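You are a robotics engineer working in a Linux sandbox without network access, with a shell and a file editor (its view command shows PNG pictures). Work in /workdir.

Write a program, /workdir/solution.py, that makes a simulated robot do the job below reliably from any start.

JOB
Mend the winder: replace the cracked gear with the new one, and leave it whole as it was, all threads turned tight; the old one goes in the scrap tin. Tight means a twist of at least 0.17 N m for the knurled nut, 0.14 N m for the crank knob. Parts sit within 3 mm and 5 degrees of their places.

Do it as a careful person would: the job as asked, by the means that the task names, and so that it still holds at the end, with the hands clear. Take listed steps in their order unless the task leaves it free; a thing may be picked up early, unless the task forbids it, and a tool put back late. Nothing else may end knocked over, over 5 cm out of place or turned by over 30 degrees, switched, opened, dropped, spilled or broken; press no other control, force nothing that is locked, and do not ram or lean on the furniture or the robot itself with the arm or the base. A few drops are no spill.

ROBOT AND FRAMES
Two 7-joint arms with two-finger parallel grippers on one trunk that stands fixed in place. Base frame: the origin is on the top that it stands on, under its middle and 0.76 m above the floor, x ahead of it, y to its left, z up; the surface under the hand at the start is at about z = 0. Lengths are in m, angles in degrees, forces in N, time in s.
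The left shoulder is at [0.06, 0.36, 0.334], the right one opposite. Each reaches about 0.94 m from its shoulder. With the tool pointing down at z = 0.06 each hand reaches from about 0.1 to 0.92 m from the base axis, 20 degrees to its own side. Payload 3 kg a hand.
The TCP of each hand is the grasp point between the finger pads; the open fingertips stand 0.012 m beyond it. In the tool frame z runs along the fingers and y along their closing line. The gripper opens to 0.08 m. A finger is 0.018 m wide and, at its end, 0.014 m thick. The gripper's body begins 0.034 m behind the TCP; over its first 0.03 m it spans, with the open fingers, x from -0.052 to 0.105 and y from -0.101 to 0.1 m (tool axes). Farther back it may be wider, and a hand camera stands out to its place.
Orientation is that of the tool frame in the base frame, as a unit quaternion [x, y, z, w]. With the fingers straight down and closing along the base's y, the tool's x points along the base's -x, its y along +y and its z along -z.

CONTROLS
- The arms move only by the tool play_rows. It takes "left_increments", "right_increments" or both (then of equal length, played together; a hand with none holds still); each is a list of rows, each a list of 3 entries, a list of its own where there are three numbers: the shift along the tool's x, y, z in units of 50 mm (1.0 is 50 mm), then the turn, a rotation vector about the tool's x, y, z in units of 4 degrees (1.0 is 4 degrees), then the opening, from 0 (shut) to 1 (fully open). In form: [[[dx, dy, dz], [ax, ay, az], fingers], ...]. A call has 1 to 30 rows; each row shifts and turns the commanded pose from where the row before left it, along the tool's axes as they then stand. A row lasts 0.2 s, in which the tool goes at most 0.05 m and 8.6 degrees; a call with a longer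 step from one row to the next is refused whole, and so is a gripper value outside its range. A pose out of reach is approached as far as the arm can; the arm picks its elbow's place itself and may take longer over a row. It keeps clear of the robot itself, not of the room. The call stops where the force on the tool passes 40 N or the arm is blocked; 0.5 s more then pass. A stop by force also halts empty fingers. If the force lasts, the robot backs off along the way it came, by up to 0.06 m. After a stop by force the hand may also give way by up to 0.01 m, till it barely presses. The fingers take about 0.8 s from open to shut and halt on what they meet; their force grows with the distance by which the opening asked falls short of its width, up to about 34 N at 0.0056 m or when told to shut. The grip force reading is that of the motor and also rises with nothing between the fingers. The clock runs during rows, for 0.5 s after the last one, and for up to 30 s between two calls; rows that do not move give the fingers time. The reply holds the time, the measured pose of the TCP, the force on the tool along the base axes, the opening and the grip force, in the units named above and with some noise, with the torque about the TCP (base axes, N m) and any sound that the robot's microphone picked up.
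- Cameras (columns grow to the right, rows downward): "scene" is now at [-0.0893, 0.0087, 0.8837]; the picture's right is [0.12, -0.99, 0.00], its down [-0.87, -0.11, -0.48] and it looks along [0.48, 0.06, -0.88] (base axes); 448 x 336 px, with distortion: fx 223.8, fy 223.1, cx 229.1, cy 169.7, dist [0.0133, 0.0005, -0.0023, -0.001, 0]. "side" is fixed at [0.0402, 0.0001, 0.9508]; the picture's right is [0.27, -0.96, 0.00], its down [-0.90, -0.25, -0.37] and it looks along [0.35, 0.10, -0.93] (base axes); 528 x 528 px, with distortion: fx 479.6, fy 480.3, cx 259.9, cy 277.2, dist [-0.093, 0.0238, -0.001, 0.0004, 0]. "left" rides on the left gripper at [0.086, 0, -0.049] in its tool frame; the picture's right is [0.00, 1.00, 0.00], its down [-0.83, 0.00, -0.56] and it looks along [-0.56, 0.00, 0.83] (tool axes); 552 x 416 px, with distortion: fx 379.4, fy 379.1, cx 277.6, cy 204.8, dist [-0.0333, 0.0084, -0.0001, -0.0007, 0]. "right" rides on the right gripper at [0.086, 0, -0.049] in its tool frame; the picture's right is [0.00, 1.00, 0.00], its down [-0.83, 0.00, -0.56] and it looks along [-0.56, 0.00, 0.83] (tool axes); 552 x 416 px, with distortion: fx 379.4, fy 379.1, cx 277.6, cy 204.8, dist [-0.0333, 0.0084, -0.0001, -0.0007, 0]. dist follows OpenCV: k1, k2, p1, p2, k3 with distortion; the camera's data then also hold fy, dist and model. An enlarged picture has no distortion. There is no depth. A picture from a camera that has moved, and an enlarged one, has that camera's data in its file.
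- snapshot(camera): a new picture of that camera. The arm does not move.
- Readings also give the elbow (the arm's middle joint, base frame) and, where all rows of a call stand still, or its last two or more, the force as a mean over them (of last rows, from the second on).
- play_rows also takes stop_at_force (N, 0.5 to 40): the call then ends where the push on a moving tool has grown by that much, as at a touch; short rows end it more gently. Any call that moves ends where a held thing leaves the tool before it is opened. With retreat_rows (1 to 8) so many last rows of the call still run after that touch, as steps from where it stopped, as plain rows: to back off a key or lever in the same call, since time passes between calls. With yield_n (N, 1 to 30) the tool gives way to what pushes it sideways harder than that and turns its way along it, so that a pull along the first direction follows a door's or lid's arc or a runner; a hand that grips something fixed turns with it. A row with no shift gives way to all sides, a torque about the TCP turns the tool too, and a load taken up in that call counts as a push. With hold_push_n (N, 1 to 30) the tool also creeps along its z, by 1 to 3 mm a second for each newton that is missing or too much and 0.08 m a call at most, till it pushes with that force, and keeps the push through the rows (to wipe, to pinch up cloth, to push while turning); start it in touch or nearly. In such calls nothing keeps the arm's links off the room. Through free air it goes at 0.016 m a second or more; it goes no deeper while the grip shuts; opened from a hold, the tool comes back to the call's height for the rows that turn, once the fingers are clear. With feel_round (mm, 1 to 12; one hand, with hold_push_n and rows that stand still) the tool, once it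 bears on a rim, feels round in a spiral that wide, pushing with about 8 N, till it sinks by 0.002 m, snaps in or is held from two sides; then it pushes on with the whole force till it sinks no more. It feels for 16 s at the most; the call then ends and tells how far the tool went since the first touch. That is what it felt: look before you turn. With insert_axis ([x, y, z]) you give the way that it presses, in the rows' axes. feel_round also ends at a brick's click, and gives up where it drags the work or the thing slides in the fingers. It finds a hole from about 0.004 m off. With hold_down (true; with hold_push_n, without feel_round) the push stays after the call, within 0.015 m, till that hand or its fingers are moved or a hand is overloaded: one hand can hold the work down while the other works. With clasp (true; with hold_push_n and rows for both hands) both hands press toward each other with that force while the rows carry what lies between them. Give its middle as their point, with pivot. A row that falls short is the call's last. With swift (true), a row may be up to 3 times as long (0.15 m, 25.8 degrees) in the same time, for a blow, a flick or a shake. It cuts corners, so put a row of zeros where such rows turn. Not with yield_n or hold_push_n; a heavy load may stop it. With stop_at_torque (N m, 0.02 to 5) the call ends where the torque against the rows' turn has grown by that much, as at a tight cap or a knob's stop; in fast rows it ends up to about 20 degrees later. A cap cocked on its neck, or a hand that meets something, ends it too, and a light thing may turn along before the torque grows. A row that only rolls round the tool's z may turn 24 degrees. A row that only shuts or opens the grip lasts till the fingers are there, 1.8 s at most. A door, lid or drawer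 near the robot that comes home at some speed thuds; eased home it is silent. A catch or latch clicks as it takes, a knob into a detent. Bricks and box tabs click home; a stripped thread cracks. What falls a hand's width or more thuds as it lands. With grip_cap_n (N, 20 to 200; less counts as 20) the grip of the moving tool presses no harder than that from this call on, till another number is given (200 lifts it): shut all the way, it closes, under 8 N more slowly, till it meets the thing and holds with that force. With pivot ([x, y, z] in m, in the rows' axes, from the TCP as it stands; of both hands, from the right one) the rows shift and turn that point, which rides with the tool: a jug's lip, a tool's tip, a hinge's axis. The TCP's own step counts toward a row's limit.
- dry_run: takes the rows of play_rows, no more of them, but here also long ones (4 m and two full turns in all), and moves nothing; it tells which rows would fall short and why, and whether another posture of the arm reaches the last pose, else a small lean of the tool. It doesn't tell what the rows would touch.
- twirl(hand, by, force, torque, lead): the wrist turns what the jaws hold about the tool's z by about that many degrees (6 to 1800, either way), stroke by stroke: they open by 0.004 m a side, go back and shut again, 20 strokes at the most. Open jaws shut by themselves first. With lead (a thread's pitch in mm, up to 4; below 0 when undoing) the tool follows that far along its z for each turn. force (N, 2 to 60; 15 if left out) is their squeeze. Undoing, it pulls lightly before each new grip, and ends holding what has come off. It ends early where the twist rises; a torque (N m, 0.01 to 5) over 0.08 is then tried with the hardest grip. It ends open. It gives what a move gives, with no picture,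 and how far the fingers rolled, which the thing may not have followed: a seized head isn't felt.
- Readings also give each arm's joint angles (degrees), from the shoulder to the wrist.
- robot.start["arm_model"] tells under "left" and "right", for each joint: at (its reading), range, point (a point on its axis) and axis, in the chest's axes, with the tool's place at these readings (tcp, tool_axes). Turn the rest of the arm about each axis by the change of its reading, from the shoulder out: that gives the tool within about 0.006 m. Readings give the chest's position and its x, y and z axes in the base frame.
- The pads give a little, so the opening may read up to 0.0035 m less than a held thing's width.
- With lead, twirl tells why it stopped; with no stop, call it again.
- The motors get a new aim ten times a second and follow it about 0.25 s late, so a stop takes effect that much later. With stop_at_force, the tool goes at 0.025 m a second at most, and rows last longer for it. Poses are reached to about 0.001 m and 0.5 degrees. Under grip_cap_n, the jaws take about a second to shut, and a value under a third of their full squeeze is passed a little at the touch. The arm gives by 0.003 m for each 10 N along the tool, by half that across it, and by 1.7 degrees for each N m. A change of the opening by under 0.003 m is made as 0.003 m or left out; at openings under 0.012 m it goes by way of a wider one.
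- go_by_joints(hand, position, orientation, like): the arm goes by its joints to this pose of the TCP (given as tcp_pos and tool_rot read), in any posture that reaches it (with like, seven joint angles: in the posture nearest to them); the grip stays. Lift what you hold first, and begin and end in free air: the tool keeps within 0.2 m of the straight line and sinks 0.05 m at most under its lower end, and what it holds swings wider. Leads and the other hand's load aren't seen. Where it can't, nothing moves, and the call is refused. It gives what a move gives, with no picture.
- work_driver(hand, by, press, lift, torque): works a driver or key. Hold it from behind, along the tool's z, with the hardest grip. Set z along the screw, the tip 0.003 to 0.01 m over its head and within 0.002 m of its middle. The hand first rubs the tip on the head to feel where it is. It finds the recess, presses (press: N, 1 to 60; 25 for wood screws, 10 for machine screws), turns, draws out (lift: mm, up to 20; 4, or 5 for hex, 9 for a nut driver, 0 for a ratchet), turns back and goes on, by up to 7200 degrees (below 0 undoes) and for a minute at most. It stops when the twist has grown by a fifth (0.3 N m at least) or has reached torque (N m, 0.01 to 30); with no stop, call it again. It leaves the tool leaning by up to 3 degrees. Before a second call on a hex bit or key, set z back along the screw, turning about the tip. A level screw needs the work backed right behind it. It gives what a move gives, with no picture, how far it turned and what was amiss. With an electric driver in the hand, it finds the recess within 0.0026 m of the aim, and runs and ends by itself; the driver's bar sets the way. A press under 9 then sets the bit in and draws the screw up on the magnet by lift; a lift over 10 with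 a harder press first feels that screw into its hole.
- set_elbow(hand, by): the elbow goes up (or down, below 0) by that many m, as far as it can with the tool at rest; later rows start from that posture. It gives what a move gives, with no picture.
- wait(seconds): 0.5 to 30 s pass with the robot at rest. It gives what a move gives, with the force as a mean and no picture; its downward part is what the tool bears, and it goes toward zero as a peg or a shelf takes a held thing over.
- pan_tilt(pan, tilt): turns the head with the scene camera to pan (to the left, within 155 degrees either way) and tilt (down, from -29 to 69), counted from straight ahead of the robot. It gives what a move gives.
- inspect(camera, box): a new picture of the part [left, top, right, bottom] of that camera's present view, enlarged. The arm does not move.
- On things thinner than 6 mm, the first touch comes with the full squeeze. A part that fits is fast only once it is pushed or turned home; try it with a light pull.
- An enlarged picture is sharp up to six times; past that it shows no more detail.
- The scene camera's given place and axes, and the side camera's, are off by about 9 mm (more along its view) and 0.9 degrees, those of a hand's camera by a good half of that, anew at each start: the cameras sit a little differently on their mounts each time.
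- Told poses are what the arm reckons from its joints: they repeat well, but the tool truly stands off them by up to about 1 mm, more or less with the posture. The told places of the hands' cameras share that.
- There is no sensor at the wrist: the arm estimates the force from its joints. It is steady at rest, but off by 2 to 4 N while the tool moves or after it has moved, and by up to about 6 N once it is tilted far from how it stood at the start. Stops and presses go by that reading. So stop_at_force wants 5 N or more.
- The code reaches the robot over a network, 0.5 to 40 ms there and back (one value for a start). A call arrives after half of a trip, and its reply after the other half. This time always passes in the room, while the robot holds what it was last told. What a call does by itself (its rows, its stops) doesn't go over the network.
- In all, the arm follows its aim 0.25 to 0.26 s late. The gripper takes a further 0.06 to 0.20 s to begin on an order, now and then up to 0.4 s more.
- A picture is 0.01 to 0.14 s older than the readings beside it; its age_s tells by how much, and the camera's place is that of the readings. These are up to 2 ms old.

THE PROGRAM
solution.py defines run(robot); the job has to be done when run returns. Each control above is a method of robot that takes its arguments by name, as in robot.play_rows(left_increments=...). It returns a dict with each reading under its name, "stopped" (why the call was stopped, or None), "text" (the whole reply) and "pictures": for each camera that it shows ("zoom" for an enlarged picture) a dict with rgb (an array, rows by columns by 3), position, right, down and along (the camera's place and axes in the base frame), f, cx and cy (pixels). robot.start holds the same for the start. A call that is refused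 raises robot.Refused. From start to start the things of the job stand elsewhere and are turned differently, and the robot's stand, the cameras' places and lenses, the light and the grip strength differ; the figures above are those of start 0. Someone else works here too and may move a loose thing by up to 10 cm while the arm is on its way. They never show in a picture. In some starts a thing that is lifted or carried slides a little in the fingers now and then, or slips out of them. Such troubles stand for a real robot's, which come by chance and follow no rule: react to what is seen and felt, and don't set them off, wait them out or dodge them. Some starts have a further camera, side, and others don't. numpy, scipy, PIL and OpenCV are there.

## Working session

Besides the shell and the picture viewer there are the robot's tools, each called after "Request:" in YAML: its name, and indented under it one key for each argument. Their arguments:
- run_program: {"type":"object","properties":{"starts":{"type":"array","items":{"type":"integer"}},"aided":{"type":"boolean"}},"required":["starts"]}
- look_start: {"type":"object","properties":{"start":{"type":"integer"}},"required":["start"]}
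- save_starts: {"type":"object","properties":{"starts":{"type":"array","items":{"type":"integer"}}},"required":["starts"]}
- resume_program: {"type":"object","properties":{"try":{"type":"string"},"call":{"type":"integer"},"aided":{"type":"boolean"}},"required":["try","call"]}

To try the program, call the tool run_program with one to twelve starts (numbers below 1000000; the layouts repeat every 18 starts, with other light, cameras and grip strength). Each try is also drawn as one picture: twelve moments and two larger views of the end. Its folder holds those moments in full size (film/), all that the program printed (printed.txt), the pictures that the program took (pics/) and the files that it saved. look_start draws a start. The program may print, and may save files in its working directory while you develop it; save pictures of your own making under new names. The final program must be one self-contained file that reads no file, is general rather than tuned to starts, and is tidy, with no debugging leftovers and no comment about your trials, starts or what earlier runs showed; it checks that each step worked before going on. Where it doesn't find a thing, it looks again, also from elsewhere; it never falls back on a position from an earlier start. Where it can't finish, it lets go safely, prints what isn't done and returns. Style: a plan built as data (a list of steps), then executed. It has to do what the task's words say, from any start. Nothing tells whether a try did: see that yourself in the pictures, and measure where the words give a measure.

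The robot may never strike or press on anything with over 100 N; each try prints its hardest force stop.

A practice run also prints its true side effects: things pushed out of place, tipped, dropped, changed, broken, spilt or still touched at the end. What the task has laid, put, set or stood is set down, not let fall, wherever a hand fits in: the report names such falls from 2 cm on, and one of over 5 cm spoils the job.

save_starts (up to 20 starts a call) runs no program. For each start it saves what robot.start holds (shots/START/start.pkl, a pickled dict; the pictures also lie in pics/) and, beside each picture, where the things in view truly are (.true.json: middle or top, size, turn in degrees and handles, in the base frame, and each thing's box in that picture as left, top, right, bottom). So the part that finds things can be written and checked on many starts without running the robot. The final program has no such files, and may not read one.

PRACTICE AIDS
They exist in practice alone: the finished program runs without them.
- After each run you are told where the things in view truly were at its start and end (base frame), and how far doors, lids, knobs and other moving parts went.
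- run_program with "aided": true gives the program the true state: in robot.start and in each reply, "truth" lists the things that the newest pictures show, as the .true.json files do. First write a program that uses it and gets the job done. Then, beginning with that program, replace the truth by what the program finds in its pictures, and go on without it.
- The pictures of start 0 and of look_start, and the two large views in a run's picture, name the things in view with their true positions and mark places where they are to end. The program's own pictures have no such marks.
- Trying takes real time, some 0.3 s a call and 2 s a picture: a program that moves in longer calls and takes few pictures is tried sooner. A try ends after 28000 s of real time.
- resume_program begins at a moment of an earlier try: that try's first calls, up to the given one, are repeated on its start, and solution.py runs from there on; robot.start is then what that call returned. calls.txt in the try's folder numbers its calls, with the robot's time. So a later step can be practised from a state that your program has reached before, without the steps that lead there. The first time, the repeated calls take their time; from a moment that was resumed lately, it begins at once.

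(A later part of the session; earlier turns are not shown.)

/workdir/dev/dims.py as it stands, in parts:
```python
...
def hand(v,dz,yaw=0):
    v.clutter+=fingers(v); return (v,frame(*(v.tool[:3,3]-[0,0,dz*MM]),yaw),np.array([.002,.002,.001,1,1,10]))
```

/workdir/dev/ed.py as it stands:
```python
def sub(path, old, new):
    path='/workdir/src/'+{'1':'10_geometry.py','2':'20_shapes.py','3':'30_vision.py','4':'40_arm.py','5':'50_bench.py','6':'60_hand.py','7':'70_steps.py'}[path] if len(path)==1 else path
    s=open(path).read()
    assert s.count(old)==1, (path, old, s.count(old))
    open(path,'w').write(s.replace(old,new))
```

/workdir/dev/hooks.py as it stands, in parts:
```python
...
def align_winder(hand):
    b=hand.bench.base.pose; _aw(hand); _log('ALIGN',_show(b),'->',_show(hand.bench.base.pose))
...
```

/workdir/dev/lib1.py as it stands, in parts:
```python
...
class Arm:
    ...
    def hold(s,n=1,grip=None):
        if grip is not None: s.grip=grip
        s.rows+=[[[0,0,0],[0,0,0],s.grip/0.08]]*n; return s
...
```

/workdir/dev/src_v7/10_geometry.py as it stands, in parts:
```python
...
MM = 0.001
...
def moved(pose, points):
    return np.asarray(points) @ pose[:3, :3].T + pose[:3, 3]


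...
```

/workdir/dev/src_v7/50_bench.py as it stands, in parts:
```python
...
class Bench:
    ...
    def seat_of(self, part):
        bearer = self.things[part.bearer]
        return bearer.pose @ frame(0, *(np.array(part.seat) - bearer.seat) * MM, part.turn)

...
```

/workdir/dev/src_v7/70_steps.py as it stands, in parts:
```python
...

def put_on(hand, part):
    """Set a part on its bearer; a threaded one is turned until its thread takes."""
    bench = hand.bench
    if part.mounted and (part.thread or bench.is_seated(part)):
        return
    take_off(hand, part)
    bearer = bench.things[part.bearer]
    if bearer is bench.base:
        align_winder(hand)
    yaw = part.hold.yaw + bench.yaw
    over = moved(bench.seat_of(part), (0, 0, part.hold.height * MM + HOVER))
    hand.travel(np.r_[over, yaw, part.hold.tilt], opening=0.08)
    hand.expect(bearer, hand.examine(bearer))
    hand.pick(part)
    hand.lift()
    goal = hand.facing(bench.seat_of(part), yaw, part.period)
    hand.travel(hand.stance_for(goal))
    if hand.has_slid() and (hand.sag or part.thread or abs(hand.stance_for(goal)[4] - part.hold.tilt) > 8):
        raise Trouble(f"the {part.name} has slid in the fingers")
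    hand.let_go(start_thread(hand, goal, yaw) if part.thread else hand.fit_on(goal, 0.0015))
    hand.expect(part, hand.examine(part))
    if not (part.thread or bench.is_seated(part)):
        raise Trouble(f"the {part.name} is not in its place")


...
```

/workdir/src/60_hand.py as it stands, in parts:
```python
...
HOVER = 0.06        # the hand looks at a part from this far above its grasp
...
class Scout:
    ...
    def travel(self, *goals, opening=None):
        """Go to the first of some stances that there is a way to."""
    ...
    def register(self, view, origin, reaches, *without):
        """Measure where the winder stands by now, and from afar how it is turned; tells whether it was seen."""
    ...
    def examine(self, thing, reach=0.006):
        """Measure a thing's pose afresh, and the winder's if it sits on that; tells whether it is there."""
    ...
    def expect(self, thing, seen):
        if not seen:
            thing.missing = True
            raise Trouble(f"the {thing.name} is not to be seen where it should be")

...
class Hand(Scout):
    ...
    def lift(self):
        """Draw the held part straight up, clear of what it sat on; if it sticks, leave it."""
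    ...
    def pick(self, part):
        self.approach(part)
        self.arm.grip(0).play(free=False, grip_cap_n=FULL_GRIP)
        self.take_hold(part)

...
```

```bash
cd /workdir && sed -n 1,330p src/60_hand.py
```

```text
# ---------------------------------------------------------------- moving and seeing

HOVER = 0.06        # the hand looks at a part from this far above its grasp
SLACK = 0.011       # and comes at it this much wider than the part
PROMISING = 0.15    # the merit of a rough pose that is worth a closer look
GLIMPSED = 0.3      # the support with which the winder as a whole counts as seen
RECOGNISED = 0.42   # that for a single thing where it is expected
MADE_OUT = 0.56     # that for a part that may lie in any way
CERTAIN = 0.75      # and that which leaves no room for a look-alike
EASY_POSTURE = [65, 35, 0, 100, 0, 50, 50]
HAND_POINTS = np.vstack([cloud(HAND), *(points for low, high in (solid.rings for solid in HAND)
                                        for points in np.linspace(low[0][::4], high[0][::4], 10))])
WRIST_POINTS = 0.11 * np.array([point for point in lattice(*[np.linspace(-1, 1, 31)] * 2, [0]) if point @ point < 1])


def hand_points(opening):
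    return np.vstack([HAND_POINTS, cloud(fingers(opening))])


def room_taken(stance, body):
    """Where some points of the hand are at a stance, with the wrist's underside, which bulges toward the shoulder."""
    wrist = wrist_at(stance)
    toward = (SHOULDER - wrist[:2]) / from_shoulder(wrist)
    return np.vstack([moved(tool_at(stance), body), WRIST_POINTS + wrist + np.r_[0.06 * toward, -0.065]])


class Scout:
    """The right hand as it moves over the bench and looks about, with whatever it holds."""

    def __init__(self, robot, bench):
        self.robot, self.bench, self.arm = robot, bench, Arm(robot, "right")
        self.camera = View(robot.start["pictures"]["right"])
        self.mount = inverse(self.arm.tool) @ self.camera.pose
        self.held = self.in_hand = self.width = None
        self.sag = 0.0      # how much lower than noted the held part may hang

    def body(self, opening):
        """Points on the hand and on what it holds, in the tool's frame."""
        points = hand_points(opening)
        return np.vstack([points, moved(self.in_hand, cloud(self.held.shape))]) if self.held else points

    def route(self, goal, *then, opening=0.05):
        """The corners of a low, clear way to a stance, or to as near above it as is safe.

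        None if the arm cannot follow it, and go on from there to the further stances.
        """
        bench, start, width = self.bench, self.arm.stance, self.held and self.width
        relief, body = bench.relief(0.012, 0.03, self.held), self.body(width or 0.08)

        def lifted(corners):
            way = []
            for leg in zip(corners, corners[1:]):
                path = [leg[0], *between(*leg, 0.01, 6)]
                height = self.sag + max(relief.depth(room_taken(at_height(each, 0), body)) for each in path)
                way += [at_height(corner, max(corner[2], height)) for corner in leg]
            return way

        depth = bench.relief(0.004, 0.022, self.held).depth(room_taken(goal, self.body(width or opening)))
        end = raised(goal, max(depth + 0.008 + self.sag, 0))
        low, outward = min(start[2], goal[2]), [0.1, 0, 0, 0, 0]
        bends = [[np.r_[x[0], y[1], low, turn[3:]]] for x, y, turn in product((start, goal), repeat=3)
                 if x is y or self.held][1:-1]
        out, back = at_height(start, low) + outward, at_height(goal, low) + outward
        for choices in ([[], *bends], [[out], [back], [(out + back) / 2], [out, back]]):
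            ways = [lifted([start, *corners, goal]) for corners in choices]
            for way in sorted(ways, key=lambda way: max(corner[2] for corner in way) + 0.002 * len(way)):
                if self.arm.reaches(*way, end, *then):
                    return [*way, end]
        return None

    def travel(self, *goals, opening=None):
        """Go to the first of some stances that there is a way to."""
        opening = opening or self.arm.opening
        corners = next(filter(None, (self.route(goal, opening=opening) for goal in goals)), None)
        if corners is None:
            raise OutOfReach("the arm finds no way")
        pace = LADEN if self.held else BRISK
        self.arm.move(corners[0], pace)
        self.arm.opening = opening
        for corner in corners[1:]:
            if not np.allclose(corner, self.arm.stance):
                self.arm.move(corner, pace)
        self.arm.rest().play()

    def is_twisted(self):
        """Work close to the trunk can wind the shoulder round, or flip the wrist."""
        return (np.abs(self.arm.reading("joint angles") - EASY_POSTURE)[:6:2] > [65, 70, 90]).any()

    def untwist(self):
        """Bring the arm back into its easy posture, high over the winder."""
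        arm, over = self.arm, np.r_[self.bench.base.pose[:2, 3] + [0.02, -0.15], 0.36]
        try:
            self.travel(*[np.r_[over + [ahead, 0, 0], yaw, 0] for ahead in (0, 0.1) for yaw in (60, arm.stance[3])])
        except OutOfReach:
            with suppress(OutOfReach):
                arm.move(at_height(arm.stance, over[2]), LADEN).play()
        for yaw in (60, 150, -20) if arm.height > 0.24 else ():
            with suppress(self.robot.Refused):
                arm.go_like(np.r_[over, yaw, 0], [*EASY_POSTURE[:6], EASY_POSTURE[6] - yaw])
                return

    def descend(self, stance, slow, force, beyond=0.0):
        """Go straight down to a stance or beyond, creeping from slow above it; tells how far above a touch came."""
        arm = self.arm
        arm.move(at_height(stance, arm.stance[2]))
        arm.move(at_height(stance, min(arm.stance[2], stance[2] + slow)), GENTLE).move(raised(stance, -beyond), CREEP)
        arm.play(stop_at_force=force)
        return arm.height - stance[2]

    def photograph(self, points=None, margin=0.0):
        """A picture of all that the camera sees, or enlarged on some points and a margin round them."""
        tool, size = self.arm.tool, np.array(self.camera.rgb.shape[1::-1])
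        middle, half = size / 2, size / 2
        if points is not None:
            corners = (points[::5, None] + lattice([-margin, margin], [-margin, margin], [0])).reshape(-1, 3)
            pixels = np.clip(self.camera.pixels(corners, tool @ self.mount), 0, size)
            half = size * np.clip((np.ptp(pixels, axis=0) / size).max(), 1 / 6, 1) / 2
            middle = np.clip(middle_of(pixels), half, size - half)
        box = [int(each) for each in np.r_[middle - half, middle + half]]
        picture = self.robot.inspect(camera="right", box=box)["pictures"]["zoom"]
        return View(picture, tool, self.mount, fingers(self.arm.reading("opening") + MM))

    def register(self, view, origin, reaches, *without):
        """Measure where the winder stands by now, and from afar how it is turned; tells whether it was seen."""
        bench, fits = self.bench, []
        freedom = np.array([0.02, 0.02, 0.0001, 0.02, 0.02, 0.5 if max(reaches) > 0.012 else 0.02])
        firm = [thing for thing in bench.mounted() if thing not in without]
        view.others, whole = bench.scene(*firm), bench.assembly(origin, firm)
        for pose, reach in product([origin], reaches):
            while reach > 0.012:
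                pose, reach = capture(view, whole, pose, reach, np.linspace(-200, 200, 13) * reach), reach / 5
            fits.append(refine([view], whole, capture(view, whole, pose, reach), freedom))
        pose, support = best_of(fits, 1)[0]
        if support >= GLIMPSED:
            bench.shift_winder(pose @ inverse(origin))
        return support >= GLIMPSED

    def examine(self, thing, reach=0.006):
        """Measure a thing's pose afresh, and the winder's if it sits on that; tells whether it is there."""
        bench, shape = self.bench, thing.shape
        view = self.photograph(moved(thing.pose, cloud(shape)), max(0.012, 0.03 - radius_of(shape)))
        if thing is bench.base:
            return self.register(view, thing.pose, [reach])
        if thing.mounted and self.register(view, thing.pose, [reach], thing):
            reach = 0.003
        view.others = bench.scene(thing)
        if thing.upset:
            pose, freedom = capture(view, shape, thing.pose, 0.003), freedom_of(shape, 0.0005, 0.0005, 1)
        elif thing.mounted and thing.thread:
            pose = capture(view, shape, bench.seat_of(thing) @ frame(z=0.005), 0.006, ways=[UP])
            freedom = freedom_of(shape, 0.0003, 0.01)
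        else:
            turns = turns_within(shape, min(thing.period / 2, 0.6 / radius_of(shape)), 1.5 * MM)
            pose = capture(view, shape, thing.pose, reach, turns)
            freedom = freedom_of(shape, upright=0.0003 if thing.mounted or thing.soft else 0.00005, lean=thing.wobble)
        pose, support = refine([view], shape, pose, freedom, (3, 2, *SPANS) if thing.soft else SPANS)
        if support < RECOGNISED:
            return False
        thing.tints = [*thing.tints[-60:], *view.tints_of(shape, pose)]
        if not (thing.mounted or thing.upset):
            pose[2, 3] = thing.pose[2, 3]
        thing.pose = pose if thing.upset or thing.wobble > 1 else frame(*place_of(pose), yaw_of(pose))
        return True

    def hover_over(self, thing, *yaws):
        """Go to where the camera sees a loose thing well, at the first of some yaws that is in reach."""
        points, height = moved(thing.pose, cloud(thing.shape)), radius_of(thing.shape) * (1.7 if thing.upset else 1.2)
        over = np.r_[middle_of(points)[:2], points[:, 2].max() + max(HOVER, height)]
        self.travel(*[np.r_[over, wrist_yaw(yaw), tilt] for tilt in (0, 20) for yaw in yaws], opening=0.08)

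    def make_out(self, part):
        """Fit a part that may lie in any way near its pose to views from three sides; tells whether it is there."""
        bench, points, views = self.bench, moved(part.pose, cloud(part.shape)), []
        reach = max(0.02, 0.6 * radius_of(part.shape))
        for yaw in sorted((0, 105, 210), key=lambda yaw: abs(yaw - self.arm.stance[3])):
            with suppress(OutOfReach):
                self.hover_over(part, yaw, yaw + 30, yaw - 30)
                views.append(self.photograph(points, reach + 0.005))
                views[-1].others = bench.scene(part)
        if not views:
            return False
        found = best_of(scan(views, part, (frame(*middle_of(points)), (reach, reach, 0.012)), bench.ground(part)), 4)
        poses = [part.pose, *(pose for pose, _ in found)]
        if bench.off_seat(part)[0] < 0.015:
            poses.append(bench.seat_of(part))
        pose, support = polish(views, part, poses)
        twin = overturned(part.shape, pose)
        if GLIMPSED < support < CERTAIN and not (part.two_faced or bench.is_sunk(part, twin)):
            pose, support = best_of([(pose, support), polish(views, part, [twin])], 1)[0]
        if support < MADE_OUT or all(view.belies(part, pose) for view in views):
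            return False
        mistaken = part.two_faced and pose[:3, 2] @ part.pose[:3, 2] < 0
        part.pose = overturned(part.shape, pose) if mistaken else pose
        bench.settle_on_bearer(part)
        return True

    def look_closely(self, thing, yaw=0):
        """Measure a loose thing's pose from above it; tells whether it is there."""
        if thing.upset:
            return self.make_out(thing)
        with suppress(OutOfReach):
            self.hover_over(thing, yaw, yaw + 60, yaw - 60, yaw + 180)
            return self.examine(thing, 0.012)
        return False

    def expect(self, thing, seen):
        if not seen:
            thing.missing = True
            raise Trouble(f"the {thing.name} is not to be seen where it should be")

    def sightings(self, thing, last):
        """Rough poses of a thing, each with a yaw to look from: below its last pose, then all over the bench."""
        bench, ground, nearest = self.bench, self.bench.ground(thing), -self.bench.mat_half[1]
        if last is not None:
            points, nearest = moved(last, cloud(thing.shape)), moved(inverse(bench.mat), place_of(last))[1]
            yield frame(z=min((ground(points) - points[:, 2]).max(), 0)) @ last, 0
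        area = bench.mat @ frame(x=-0.04), np.r_[bench.mat_half + [0.06, 0.1], 0]
        for yaw, ahead in ((90, 0.05), (0, 0.0), (180, 0.0)):
            for along in sorted(np.linspace(-0.7, 0.7, 4) * bench.mat_half[1], key=lambda each: abs(each - nearest)):
                with suppress(OutOfReach):
                    self.travel(np.r_[moved(bench.mat, (0.02, along - ahead, 0.23)), yaw + bench.yaw, 20], opening=0.08)
                    view = self.photograph()
                    view.others = bench.scene(thing)
                    found = [(pose, merit) for pose, merit in scan([view], thing, area, ground)
                             if merit > PROMISING and not view.belies(thing, pose)
                             and within([bench.backdrop()], moved(pose, cloud(thing.shape))).mean() < 0.3]
                    yield from ((pose, yaw) for pose, _ in best_of(found, 2))

    def search(self, thing):
        """Find a thing that is missing."""
        bench = self.bench
        if thing.mounted:
            self.travel(np.r_[moved(bench.base.pose, (0, 0, 0.3)), bench.yaw, 0], opening=0.08)
            thing.missing = not self.register(self.photograph(), bench.base.pose, (0.01, 0.04, 0.1))
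            if thing.missing:
                raise Trouble("the winder is nowhere to be seen")
            if not thing.hold:
                return
        last, upset = thing.pose, thing.pose is not None and thing.hold is not None
        thing.mounted, thing.upset, thing.missing = False, upset, True
        for pose, yaw in self.sightings(thing, last):
            thing.pose = pose
            if self.look_closely(thing, yaw):
                thing.missing = False
                return
            thing.pose = last
        raise Trouble(f"the {thing.name} is nowhere to be seen")


# ---------------------------------------------------------------- handling

PADS = lattice(np.linspace(-9, 9, 7), np.arange(-40, 40.1, 0.25), np.linspace(-8, 12, 6)) * MM
SLIDE_FREEDOM = np.array([0.003, 0.0003, 0.005, 1, 5, 5])
SAG = 0.03          # a part can slide this far without leaving the fingers
TOPPLING = 15       # a part that is let go leaning tends to fall further, as if it leant this much more


def span_of(part, tool):
    """The width of a part between the pads, and how far its middle lies off theirs."""
    across = PADS[within([(part.shape, part.pose)], moved(tool, PADS)), 1]
    low, high = across.min(initial=0), across.max(initial=0)
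    return high - low, (low + high) / 2


def skew_of(in_hand):
    """The turn by which flat jaws bring a part's axis square to their closing line, or along it."""
    axis = in_hand[:3, 2]
    goal = axis * ([0, 1, 0] if abs(axis[1]) > 0.7 else [1, 0, 1])
    return np.degrees(np.cross(axis, goal) / np.linalg.norm(goal))


def squared(in_hand):
    pinch = frame(z=PINCH)
    return turned(pinch, skew_of(in_hand)) @ inverse(pinch) @ in_hand


def righting(in_hand):
    """The hand's tilt that brings a held part most nearly upright, and the lean that is left."""
    tilt = np.clip(np.degrees(np.arctan2(in_hand[0, 2], -in_hand[2, 2])), *TILTS)
    return tilt, lean_of(tool_at(np.r_[0, 0, 0, 0, tilt]) @ in_hand)


def lean_left(part, stance):
    """The least lean with which a part that is taken in a stance can be put down again."""
    return righting(squared(inverse(tool_at(stance)) @ part.pose))[1]


def rest_after(part, lean):
    """The lean at which a part is likely to come to rest when it is let go at another."""
    return min(np.abs(part.rests), key=lambda rest: abs(rest - lean - TOPPLING))


def is_futile(part, stance):
    """Whether a part that is taken in a stance and put down would lie as badly as before."""
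    return part.upset and rest_after(part, lean_left(part, stance)) > lean_of(part.pose) - UPRIGHT


def settled(part, pose):
    """A copy of a part, as it is likely to lie at height 0 when it is let go at a pose."""
    points, lean, axis = moved(pose, cloud(part.shape)), lean_of(pose), pose[:3, 2]
    rest, hinge = rest_after(part, lean), np.degrees(np.arctan2(axis[0], -axis[1]))
    pose = turned(np.eye(4), np.r_[polar(rest - lean, hinge), 0], points[points[:, 2].argmin()]) @ pose
    return replace(part, pose=frame(z=-moved(pose, cloud(part.shape))[:, 2].min()) @ pose, upset=rest > 0)


def brushes(part, body):
    """Whether some points of the hand meet a part as they come straight down to where they are."""
    points = moved(part.pose, cloud(part.shape))
    body = body[((body < points.max(0)) & (body > points.min(0) - UP)).all(1)]
    path = body[:, None] + np.arange(0, np.ptp(points[:, 2]), 0.002)[:, None] * UP
    return within([(part.shape, part.pose)], path.reshape(-1, 3)).any()


def top_of(part, point):
    """The height of a part's top round a point."""
    column = point + lattice([-6, 0, 6], [-6, 0, 6], np.arange(-20, 60)) * MM
    return column[within([(part.shape, part.pose)], column), 2].max(initial=point[2])


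def grasps(part, first):
    """The stances in which a loose part might be taken, the best first; first is the yaw to begin with."""
    hold, axis = part.hold, part.pose[:3, 2]
    if UPRIGHT < lean_of(part.pose) < 180 - UPRIGHT:
        first = np.degrees(np.arctan2(axis[1], axis[0]))
    all_round = wrist_yaw(first + np.array([0, -30, 30, -60, 60, -90, 90, -120, 120, -150, 150, 180]))
    keyed = wrist_yaw(hold.yaw + yaw_of(part.pose) + np.array([0, 180]))
    places, tilts = [((0, 0, hold.height), keyed if hold.keyed else all_round)], [hold.tilt]
    if part.upset:
```

```bash
cd /workdir && sed -n 331,640p src/60_hand.py
```

```text
        places, tilts = places + [(point, all_round) for point in hold.others], (0, 12, -12, 24, -26, 36, 48)
    ranked = []
    for (point, yaws), tilt in product(places, tilts):
        for yaw in yaws[(yaws >= YAWS[0]) & (yaws <= YAWS[1])]:
            stance = np.r_[moved(part.pose, np.array(point) * MM), yaw, tilt]
            skew, lean = np.linalg.norm(skew_of(inverse(tool_at(stance)) @ part.pose)), lean_left(part, stance)
            for share in (0, 0.5, -0.5, 1, -1) if part.upset else (0,):
                aside = polar(share * hold.leeway * MM, yaw)
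                if skew < 30:
                    ranked.append((round(lean / 15 + skew / 8 + 2 * abs(share)), stance + np.r_[aside, 0, 0, 0]))
    return [stance for _, stance in sorted(ranked, key=lambda each: each[0])
            if not any((np.abs(stance - miss) < [0.007, 0.007, 0.007, 20, 20]).all() for miss in part.misses)]


class Hand(Scout):
    """The right hand as it takes parts and puts them down."""

    as_seen = None

    def stance_round(self, part, *without):
        """The best stance in which to take a part that is clear of all things and in reach; None if none is."""
        bench, hold = self.bench, part.hold
        if part.mounted:
            yaw = hold.yaw + (yaw_of(part.pose) if hold.keyed else bench.yaw)
            return np.r_[moved(part.pose, (0, 0, hold.height * MM)), yaw, hold.tilt]
        floor, unreached = min(moved(part.pose, cloud(part.shape))[:, 2].min() - bench.floor, 0), []
        reliefs = [bench.relief(margin, floor, part, *without) for margin in (0.003, 0.001)]
        for relief, stance in product(reliefs, grasps(part, part.spot[2] + bench.yaw)):
            opening = span_of(part, tool_at(stance))[0] + SLACK
            body = room_taken(stance, hand_points(opening))
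            rise = max(relief.depth(body) + 0.0005, 0)
            stance, posture = raised(stance, rise), tuple(stance[3:])
            if opening > 0.08 or rise > (0.0035 if part.upset else 0.0006) or posture in unreached:
                continue
            if span_of(part, tool_at(raised(stance, 0.002)))[0] > 0.006 and not brushes(part, body + UP * rise):
                if self.route(raised(stance, HOVER), stance):
                    return stance
                unreached.append(posture)
        return None

    def approach(self, part):
        """Look at a part and bring the open fingers round it."""
        stance = self.stance_round(part)
        for _ in range(3):
            if stance is None:
                break
            self.travel(raised(stance, HOVER), opening=span_of(part, tool_at(stance))[0] + SLACK)
            before, pinch = stance, moved(inverse(part.pose), stance[:3])
            self.expect(part, self.examine(part))
            stance = np.r_[moved(part.pose, pinch), stance[3:]] if part.upset else self.stance_round(part)
            if stance is not None and np.abs(stance - before)[3:].max() < 8:
                self.width = span_of(part, tool_at(stance))[0]
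                if part.upset:
                    part.misses += (stance,)
                if self.descend(stance, 0.004, 8) > (0.007 if part.upset else 0.0015):
                    raise Trouble(f"the fingers met something on their way to the {part.name}")
                return stance
        raise OutOfReach(f"the hand cannot get at the {part.name}")

    def pinches(self):
        return -0.0035 < self.arm.reading("opening") - self.width < 0.002

    def holds_on(self):
        """Whether the part is still in the fingers; if their opening has changed, it may hang anyhow."""
        if not self.pinches():
            self.width, self.sag = self.arm.reading("opening"), SAG
        return self.width > 0.005

    def view_of_held(self, part, guess):
        return self.photograph(moved(self.arm.tool @ guess, cloud(part.shape)), 0.008)

    def gauge(self, view, part, guess):
        """The pose of a part between the fingers, in the tool's frame, and its support."""
        pinch = frame(z=PINCH)
        shape = [Placed(part.shape, inverse(pinch) @ guess)]
        pose = capture(view, shape, view.tool @ pinch, 0.006, ways=view.tool[:3, [0, 2]].T)
        spin = 0.001 if is_round(part.shape) else 1
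        pose, support = refine([view], shape, pose, SLIDE_FREEDOM * [1, 1, 1, 1, 1, spin])
        return inverse(view.tool) @ pose @ inverse(pinch) @ guess, support

    def take_hold(self, part):
        """Note how a part sits in the shut fingers."""
        tool = self.arm.tool
        if part.upset and abs(self.arm.reading("opening") - self.width) < 0.006:
            self.width = self.arm.reading("opening")
        if not self.pinches():
            raise Trouble(f"the fingers did not shut on the {part.name}")
        in_hand = squared(frame(y=-span_of(part, tool)[1]) @ inverse(tool) @ part.pose)
        seen, support = self.gauge(self.view_of_held(part, in_hand), part, in_hand)
        self.as_seen = seen if support >= RECOGNISED else in_hand
        self.held, self.in_hand = part, in_hand @ frame(yaw=yaw_of(inverse(in_hand) @ self.as_seen))

    def has_slid(self):
        """Look whether the held part has slid in the fingers, and note how it sits by now."""
        part = self.held
        if not self.holds_on():
            raise Trouble(f"the {part.name} has slipped out of the fingers")
        view = self.view_of_held(part, self.as_seen)
        seen, support = self.gauge(view, part, self.as_seen)
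        self.sag = 0.0 if support >= RECOGNISED else SAG
        if self.sag:
            return True
        shift, turn = map(np.linalg.norm, change_between(self.as_seen, seen))
        if support_of([view], part.shape, view.tool @ self.as_seen) > support - 0.05 or (shift < 0.0008 and turn < 1):
            return False
        self.in_hand, self.as_seen = self.in_hand @ inverse(self.as_seen) @ seen, seen
        return True

    def lift(self):
        """Draw the held part straight up, clear of what it sat on; if it sticks, leave it."""
        arm, part, start = self.arm, self.held, self.arm.stance
        if arm.move(raised(start, part.entry * MM + 0.003), GENTLE).play(stop_at_force=15):
            arm.move(start, CREEP).play(stop_at_force=25)
            self.let_go(arm.tool @ self.in_hand)
            part.missing = True
            raise Trouble(f"the {part.name} did not come up freely")
        part.mounted, part.misses = False, ()

    def pick(self, part):
        self.approach(part)
        self.arm.grip(0).play(free=False, grip_cap_n=FULL_GRIP)
        self.take_hold(part)

    def stance_for(self, goal):
        return stance_of(goal @ inverse(self.in_hand))

    def facing(self, goal, yaw, period):
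        """The goal, turned by whole periods so that the hand's yaw comes nearest to the one given."""
        return goal @ frame(yaw=period * round(wrapped(yaw - self.stance_for(goal)[3]) / period))

    def lower(self, stance, slow):
        """Let the held part down until it bears; tells how far above a stance that is."""
        gap = self.descend(stance, slow, 6, 0.004)
        if not self.pinches():
            raise Trouble(f"the {self.held.name} has slipped")
        return gap

    def rub(self, reach):
        """Press the held part lightly on what it has met, and circle and rock it so that it finds its way in."""
        arm = self.arm
        middle, rock = raised(arm.stance, -0.0012), min(np.degrees(reach / radius_of(self.held.shape)) + 0.4, 4)
        for share in np.linspace(0, 1, 28):
            offset = polar(reach * min(0.4 + share, 1), 900 * share)
            arm.move(middle + np.r_[offset, 0, rock * np.sin(np.radians(1440 * share)), 0])
        arm.move(middle).play(free=False)

    def fit_on(self, goal, play):
        """Work the held part down on its bearer, to within play of a goal; returns the pose that it went to."""
        part = self.held
        turns = [side * angle for angle in np.arange(6, part.doubt + 1, 6) for side in (1, -1)]
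        for turn, reach in [(0, 0.001), (0, 0.0016), *((turn, 0.0012) for turn in turns), (0, 0.0022)]:
            trial = goal @ frame(yaw=turn)
            gap = self.lower(self.stance_for(trial), part.entry * MM + 0.002)
            if gap > play:
                self.rub(reach)
                gap = self.lower(self.stance_for(trial), part.entry * MM + 0.002)
            if gap <= play:
                part.mounted = True
                return trial @ frame(z=max(gap, 0))
            self.arm.move(raised(self.arm.stance, 0.002)).play()
        raise Trouble(f"the {part.name} does not go down on the {part.bearer}")

    def give_up(self, pose):
        """Note that the held part is no longer in hand, but at a pose."""
        self.held.pose, self.held, self.sag = pose, None, 0.0

    def let_go(self, pose):
        self.give_up(pose)
        self.arm.grip(self.width + SLACK).move(raised(self.arm.stance, HOVER)).rest().play()

    def stance_to_set(self, place, yaw):
        """The stance in which the held part comes down on a place, as upright as the hand can set it."""
        stance = np.r_[0, 0, 0, yaw, righting(self.in_hand)[0]]
        tool = tool_at(stance)
        stance[:3] = place - np.r_[(tool @ self.in_hand)[:2, 3], moved(tool, self.body(self.width))[:, 2].min()]
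        return stance

    def openings(self, yaw, choosy):
        """Places with room for the hand and its part, each with the part as it would lie there.

        If choosy, a part that will not stand yet gets room to fall over, and to be taken in the best way.
        """
        bench, over, offered = self.bench, self.stance_to_set(np.zeros(3), yaw), []
        lying, body = settled(self.held, tool_at(over) @ self.in_hand), self.body(self.width + SLACK)
        close, wide = (bench.relief(margin, -0.02, lying) for margin in (0.004, 0.015))
        places, choosy = bench.places_for(self.held), choosy and lying.upset
        shunned = bench.shunned if lying.upset else [*bench.shunned, (SWEEP, bench.base.pose)]
        for stance in [over, *grasps(lying, yaw)[:1]] if choosy else [over]:
            spans = from_shoulder(places + wrist_at(stance))
            places = places[(spans > CRAMPED) & (spans < STRETCHED)]
        for place in places:
            known = any(np.linalg.norm(place - each) < 0.02 for each in offered)
            if known or close.depth(room_taken(over + np.r_[place, 0, 0], body)) > 0:
                continue
            points = moved(lying.pose, cloud(lying.shape)) + place
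            tight = choosy and (wide.depth(points) > 0 or not bench.on_mat(points, 0.015).all())
            if not (tight or within(shunned, points, 0.008).any()):
                offered.append(place)
                yield place, replace(lying, pose=frame(*place) @ lying.pose)

    def free_spot(self):
        """The place on the mat, nearest to the held part's spot, to leave it and take it again; and the hand's yaw."""
        yaws = np.clip(wrist_yaw(self.held.spot[2] + self.bench.yaw + np.array([0, 180, 90, -90])), *YAWS)
        for choosy, yaw in product((True, False), yaws):
            for place, left in islice(self.openings(yaw, choosy), 8):
                stance = self.stance_to_set(place, yaw)
                again = self.stance_round(left) if self.route(stance, stance) else None
                if again is not None and not (choosy and is_futile(left, again)):
                    return place, yaw
        raise OutOfReach(f"there is no room for the {self.held.name}")

    def set_down(self, place, yaw):
        """Carry the held part to a place on the mat or in the tin, and leave it there."""
        part = self.held
        self.travel(self.stance_to_set(place, yaw))
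        self.has_slid()
        stance, doubt = self.stance_to_set(place, yaw), 0.008 + self.sag
        if self.lower(stance, doubt) > doubt and self.lower(stance, doubt) > doubt:
            raise Trouble(f"something is in the way where the {part.name} should go")
        pose = tool_at(stance) @ self.in_hand
        part.upset = part.upset or self.sag > 0 or lean_of(pose) > UPRIGHT
        self.let_go(pose if part.upset else frame(*place, yaw_of(pose)))
        if part.upset:
            self.expect(part, self.make_out(part))
            self.bench.settle_on_mat(part)
        else:
            self.expect(part, self.examine(part))

    def park(self):
        """Leave the held part on the mat; a place where that fails is not tried again."""
        place, yaw = self.free_spot()
        try:
            self.set_down(place, yaw)
        except Trouble:
            if self.held and self.pinches():
                self.bench.shunned.append(([Solid((0, 22), (50, 22))], frame(*place)))
            raise

    def way_out(self, part):
        """A free shift along the ground into the open, if possible to where a part can be taken."""
        bench, points = self.bench, moved(part.pose, cloud(part.shape))
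        close, wide = (bench.relief(margin, -0.02, part) for margin in (0, 0.025))

        def crowding(relief, shift):
            return np.mean(relief.under(points + shift) > points[:, 2] + 0.002)

        def astray(points):
            return np.mean(~bench.on_mat(points)) + 10 * max(from_shoulder(points).max() - STRETCHED, 0)

        shifts = [np.r_[polar(reach, angle), 0] for reach in (0.02, 0.04) for angle in range(0, 360, 30)]
        shifts.sort(key=lambda shift: (max(crowding(close, shift * share) for share in (0, 0.3, 0.6, 1)),
                                       crowding(wide, shift) + astray(points + shift)))
        return next((shift for shift in shifts[:10]
                     if self.stance_round(replace(part, pose=frame(*shift) @ part.pose)) is not None), shifts[0])

    def drag(self, part):
        """Draw a part that is hemmed in toward the open, with the shut fingertips pressed on its top."""
        arm, relief, shift = self.arm, self.bench.relief(0.002, -0.02, part), self.way_out(part)
        points = moved(part.pose, np.array([(0, 0, part.hold.height), *part.hold.others]) * MM)
        for tilt, lead, point, yaw in product((0, -20), (0, 0.008), points, wrist_yaw(np.arange(0, 360, 15))):
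            over = point[:2] + shift[:2] / np.linalg.norm(shift) * lead
            start = np.r_[over, top_of(part, point) + FINGERTIP, yaw, tilt]
            path = [start + np.r_[shift * share, 0, 0] for share in (0, 0.5, 1)]
            clear = all(relief.depth(room_taken(each, hand_points(0))) < -0.002 for each in path)
            if clear and YAWS[0] < yaw < YAWS[1] and self.route(start, *path, opening=0.002):
                self.travel(start, opening=0.002)
                self.descend(start, 0.006, 6, 0.006)
                pressed = raised(arm.stance, -0.0025)
                end = pressed + path[-1] - start
                arm.move(pressed, CREEP).move(end, 0.003).move(raised(end, 0.02), GENTLE).play(stop_at_force=25)
                arm.move(raised(arm.stance, HOVER)).play()
                part.pose, part.misses = frame(*shift) @ part.pose, ()
                self.expect(part, self.make_out(part))
                return
        raise OutOfReach(f"the hand cannot reach the top of the {part.name}")

    def make_room(self, part):
        """Move a loose part that keeps the hand from another out of the way; failing that, drag the other out."""
        for other in self.bench.loose():
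            if other is part or np.linalg.norm(place_of(other.pose) - place_of(part.pose)) > 0.2:
                continue
            stance = self.stance_round(part, other)
            if stance is not None and self.stance_round(other) is not None:
                self.bench.shunned.append((HAND + fingers(0.06), tool_at(stance)))
                self.shift(other)
                return
        self.drag(part)

    def shift(self, part):
        """Pick a loose part up and park it afresh."""
        self.pick(part)
        self.lift()
        self.park()

    def stand_up(self, part):
        """Get a loose part to stand upright on the mat, where it can be taken by its proper hold."""
        if len(part.misses) > 2:
            self.drag(part)
        for _ in range(8):
            free = self.stance_round(part) is not None
            if not part.upset:
                part.upset = not free
                if free:
                    return
            elif free:
                self.shift(part)
            else:
                self.make_room(part)
        raise Trouble(f"the {part.name} does not stand up")
```

```bash
cd /workdir && cat > /tmp/fix.py <<'EOF'
exec(open('dev/ed.py').read())
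sub('7', '''    bearer = bench.things[part.bearer]
    if bearer is bench.base:
        align_winder(hand)
    yaw = part.hold.yaw + bench.yaw
    over = moved(bench.seat_of(part), (0, 0, part.hold.height * MM + HOVER))
    hand.travel(np.r_[over, yaw, part.hold.tilt], opening=0.08)
    hand.expect(bearer, hand.examine(bearer))
    hand.pick(part)
    hand.lift()
''', '''    measure_seat(hand, part)
    hand.pick(part)
    hand.lift()
    yaw = part.hold.yaw + bench.yaw
''')
sub('7', '''def put_on(hand, part):
''', '''def measure_seat(hand, part):
    """Look afresh at what a part is to sit on."""
    bench = hand.bench
    bearer = bench.things[part.bearer]
    if bearer is bench.base:
        align_winder(hand)
    else:
        over = moved(bench.seat_of(part), (0, 0, part.hold.height * MM + HOVER))
        hand.travel(np.r_[over, part.hold.yaw + bench.yaw, part.hold.tilt], opening=0.08)
        hand.expect(bearer, hand.examine(bearer))


def put_on(hand, part):
''')
sub('6', '''        if thing is bench.base:
            return self.register(view, thing.pose, [reach])
''', '')
EOF
python3 /tmp/fix.py; grep -n "bench.base\b" src/60_hand.py | head -20; cat dev/hooks.py | head -80; cat src/10_geometry.py | head -60
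```

```text
93:        arm, over = self.arm, np.r_[self.bench.base.pose[:2, 3] + [0.02, -0.15], 0.36]
233:            self.travel(np.r_[moved(bench.base.pose, (0, 0, 0.3)), bench.yaw, 0], opening=0.08)
234:            thing.missing = not self.register(self.photograph(), bench.base.pose, (0.01, 0.04, 0.1))
515:        shunned = bench.shunned if lying.upset else [*bench.shunned, (SWEEP, bench.base.pose)]


# ================================================================ dev hooks
import time as _time, pickle as _pickle, os as _os, sys as _sys
np.set_printoptions(suppress=True, linewidth=200, precision=2)
_T0=_time.time(); _S={'n':0,'t':0,'truth':{},'calls':0}
_print=print; _LOG=open('log.txt','a')
def _log(*a): _print('[%4.0f %4.0f c%d]'%(_time.time()-_T0,_S['t'],_S['calls']),*a,flush=True,file=_LOG)
def print(*a): _print(*a); _log('PRINT',*a)
def _show(T): return '%s y%.1f l%.1f'%(np.round(T[:3,3]*1000,1),yaw_of(T),lean_of(T))
def _st(s): return str(np.round(s*[1e3,1e3,1e3,1,1],1))
class _Robot:
    def __init__(s,r): s.r=r; s.start=r.start; s.Refused=r.Refused
    def __getattr__(s,k):
        f=getattr(s.r,k)
        def g(**kw):
            try: rep=f(**kw)
            except s.Refused as e: _log('REFUSED',k,str(e)[:200]); raise
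            _S['calls']+=1; _S['t']=rep.get('time',_S['t'])
            if rep.get('truth'): _S['truth']=rep['truth']
            if k=='dry_run':
                if 'every row' not in rep['text']: _log('  dry:',rep['text'][:160].replace('\n',' '))
            elif k!='inspect':
                ks=[l[:110] for l in rep['text'].split('\n') if l and not l.startswith(('stops so far','left_','right_','chest','head','time','right joints','left joints'))]
                if ks: _log('  TXT',ks)
            return rep
        return g
_play=Arm.play
def _p(self,free=True,**o):
    want=self.stance.copy(); n=len(self.rows)
    try: return _play(self,free,**o)
    finally:
        m=stance_of(self.tool); _log('  play',n,o if o else '','at',_st(m),'e',_st(m-want),'F',self.reading('contact_force'),'Mz',self.reading('moment')[2],'op',self.reading('opening'),self.reading('grip_force'),'J',self.reading('joint angles').round())
Arm.play=_p
_refine=refine; _LAST=[]
def refine(views,shape,pose,freedom,*a):
    r=_refine(views,shape,pose,freedom,*a); _LAST.append((views[0],shape,pose,r)); del _LAST[:-12]; _S['views']=views; return r
def _save(tag,items,**more):
    _S['n']+=1; v=items[-1][0]; name='%03d_%s'%(_S['n'],tag.replace(' ','_'))
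    im=(255*(v.rgb[:,:,::-1]/255)**0.7).astype(np.uint8).copy()
    for j,(v_,shape,_,r) in enumerate(items):
        pts,_w=v_.edges(shape,r[0],500)
        for p in v.pixels(moved(r[0],pts)): cv2.circle(im,(int(p[0]*8),int(p[1]*8)),6,(0,255,0) if j==len(items)-1 else (255,0,255),-1,cv2.LINE_AA,3)
    cv2.putText(im,' '.join('%.2f'%i[3][1] for i in items),(3,400),0,0.7,(0,255,255),2); cv2.imwrite(name+'.jpg',im)
    _pickle.dump(dict(rgb=v.rgb.astype(np.uint8),focal=v.focal,centre=v.centre,lens=v.lens,tool=v.tool,pose=v.pose,fits=[(i[2],i[3]) for i in items],truth=_S['truth'],state=_state(_S['hand']),**more),open(name+'.pkl','wb'))
    return name
def _true(thing):
    key={'right nut':'knurled nut','left nut':'knurled nut','knob':'crank knob','plate':'bridge plate','cone':'winding cone','tin':'scrap tin'}.get(thing.name,thing.name)
    c=[t for t in _S['truth'] if t['name']==key]
    if not c or thing.pose is None: return ''
    t=min(c,key=lambda t:np.linalg.norm(np.array(t.get('centre',t.get('top')))[:2]-thing.pose[:2,3]))
    return 'TRUE %s y%s t%s %s'%(t.get('centre',t.get('top')),t.get('yaw'),t.get('tilt'),t.get('foot_top_z'))
_ex=Scout.examine
def _e(self,thing,*a,**k):
    del _LAST[:]; before=thing.pose; b0=self.bench.base.pose; t=_time.time(); st=_state(self); ok=_ex(self,thing,*a,**k)
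    name=_save(thing.name,list(_LAST)[-2:],before=st); d=inverse(before)@thing.pose
    _log(name,'OK' if ok else 'NOT SEEN','sup',[round(float(i[3][1]),2) for i in _LAST],_show(thing.pose),'d',_show(d),'base d',_show(inverse(b0)@self.bench.base.pose)[:-5],_true(thing),'%.1fs'%(_time.time()-t))
    return ok
Scout.examine=_e
_mo=Scout.make_out
def _m(self,thing):
    del _LAST[:]; t=_time.time(); st=_state(self); ok=_mo(self,thing); items=sorted(_LAST,key=lambda i:i[3][1])
    if not items: _log('NO VIEWS'); return ok
    n=_S['n']
    for j,v in enumerate(_S['views']):
        _S['n']=n; name=_save('out%d '%j+thing.name,[(v,*items[-1][1:])],before=st)
    _log(name,'OK' if ok else 'NOT SEEN',[(int(lean_of(i[3][0])),round(float(i[3][1]),2)) for i in items[::-1]],_show(items[-1][3][0]),'mid',middle_of(moved(items[-1][3][0],cloud(thing.shape)))*1e3,'M' if thing.mounted else 'U' if thing.upset else 'S',_true(thing),'%.1fs'%(_time.time()-t))
    return ok
Scout.make_out=_m
_ga=Hand.gauge
def _g(self,view,part,guess,*a,**k):
    del _LAST[:]; r=_ga(self,view,part,guess,*a,**k); name=_save('hand '+part.name,list(_LAST)[-1:],guess=guess); s,t=change_between(guess,r[0])
    _log(name,'sup %.2f'%r[1],'shift',s*1e3,'turn',t,_true(part)); return r
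Hand.gauge=_g
_hs=Hand.has_slid
def _h(self):
    r=_hs(self); _log('SLID' if r else 'firm',self.held.name); return r
Hand.has_slid=_h
_scan=scan
def scan(views,thing,area,*a):
"""Mend the wool winder: take it apart, change the cracked gear and build it up again.

The right hand does the work. Every part is found by fitting the edges of its shape to pictures
from the hand's camera, whose mount is first calibrated on the winder itself. Shapes are given in
millimetres; all else is in metres, degrees and newtons.
"""
from contextlib import suppress
from dataclasses import dataclass, replace
from itertools import islice, product

import cv2
import numpy as np
from scipy.optimize import least_squares
from scipy.spatial.transform import Rotation

MM = 0.001
UP = np.array([0.0, 0.0, 1.0])


class Trouble(Exception):
    """A step did not go as it should."""


class OutOfReach(Trouble):
    """The arm cannot get to where it is wanted."""


# ---------------------------------------------------------------- frames

def frame(x=0.0, y=0.0, z=0.0, yaw=0.0):
    pose = np.eye(4)
    pose[:3, :3] = Rotation.from_euler("z", yaw, degrees=True).as_matrix()
    pose[:3, 3] = x, y, z
    return pose


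def moved(pose, points):
    return np.asarray(points) @ pose[:3, :3].T + pose[:3, 3]


def nudged(pose, change, about=(0.0, 0.0, 0.0)):
    """The pose shifted by change[:3] and turned by change[3:] (degrees) about a point, in its own axes."""
    step = np.eye(4)
    step[:3, :3] = Rotation.from_rotvec(change[3:], degrees=True).as_matrix()
    step[:3, 3] = about - step[:3, :3] @ about + change[:3]
    return pose @ step


def turned(pose, turn, about=(0.0, 0.0, 0.0)):
    return nudged(pose, np.r_[0, 0, 0, turn], about)


def inverse(pose):
    return np.linalg.inv(pose)


def place_of(pose):
    return pose[:3, 3].copy()
```

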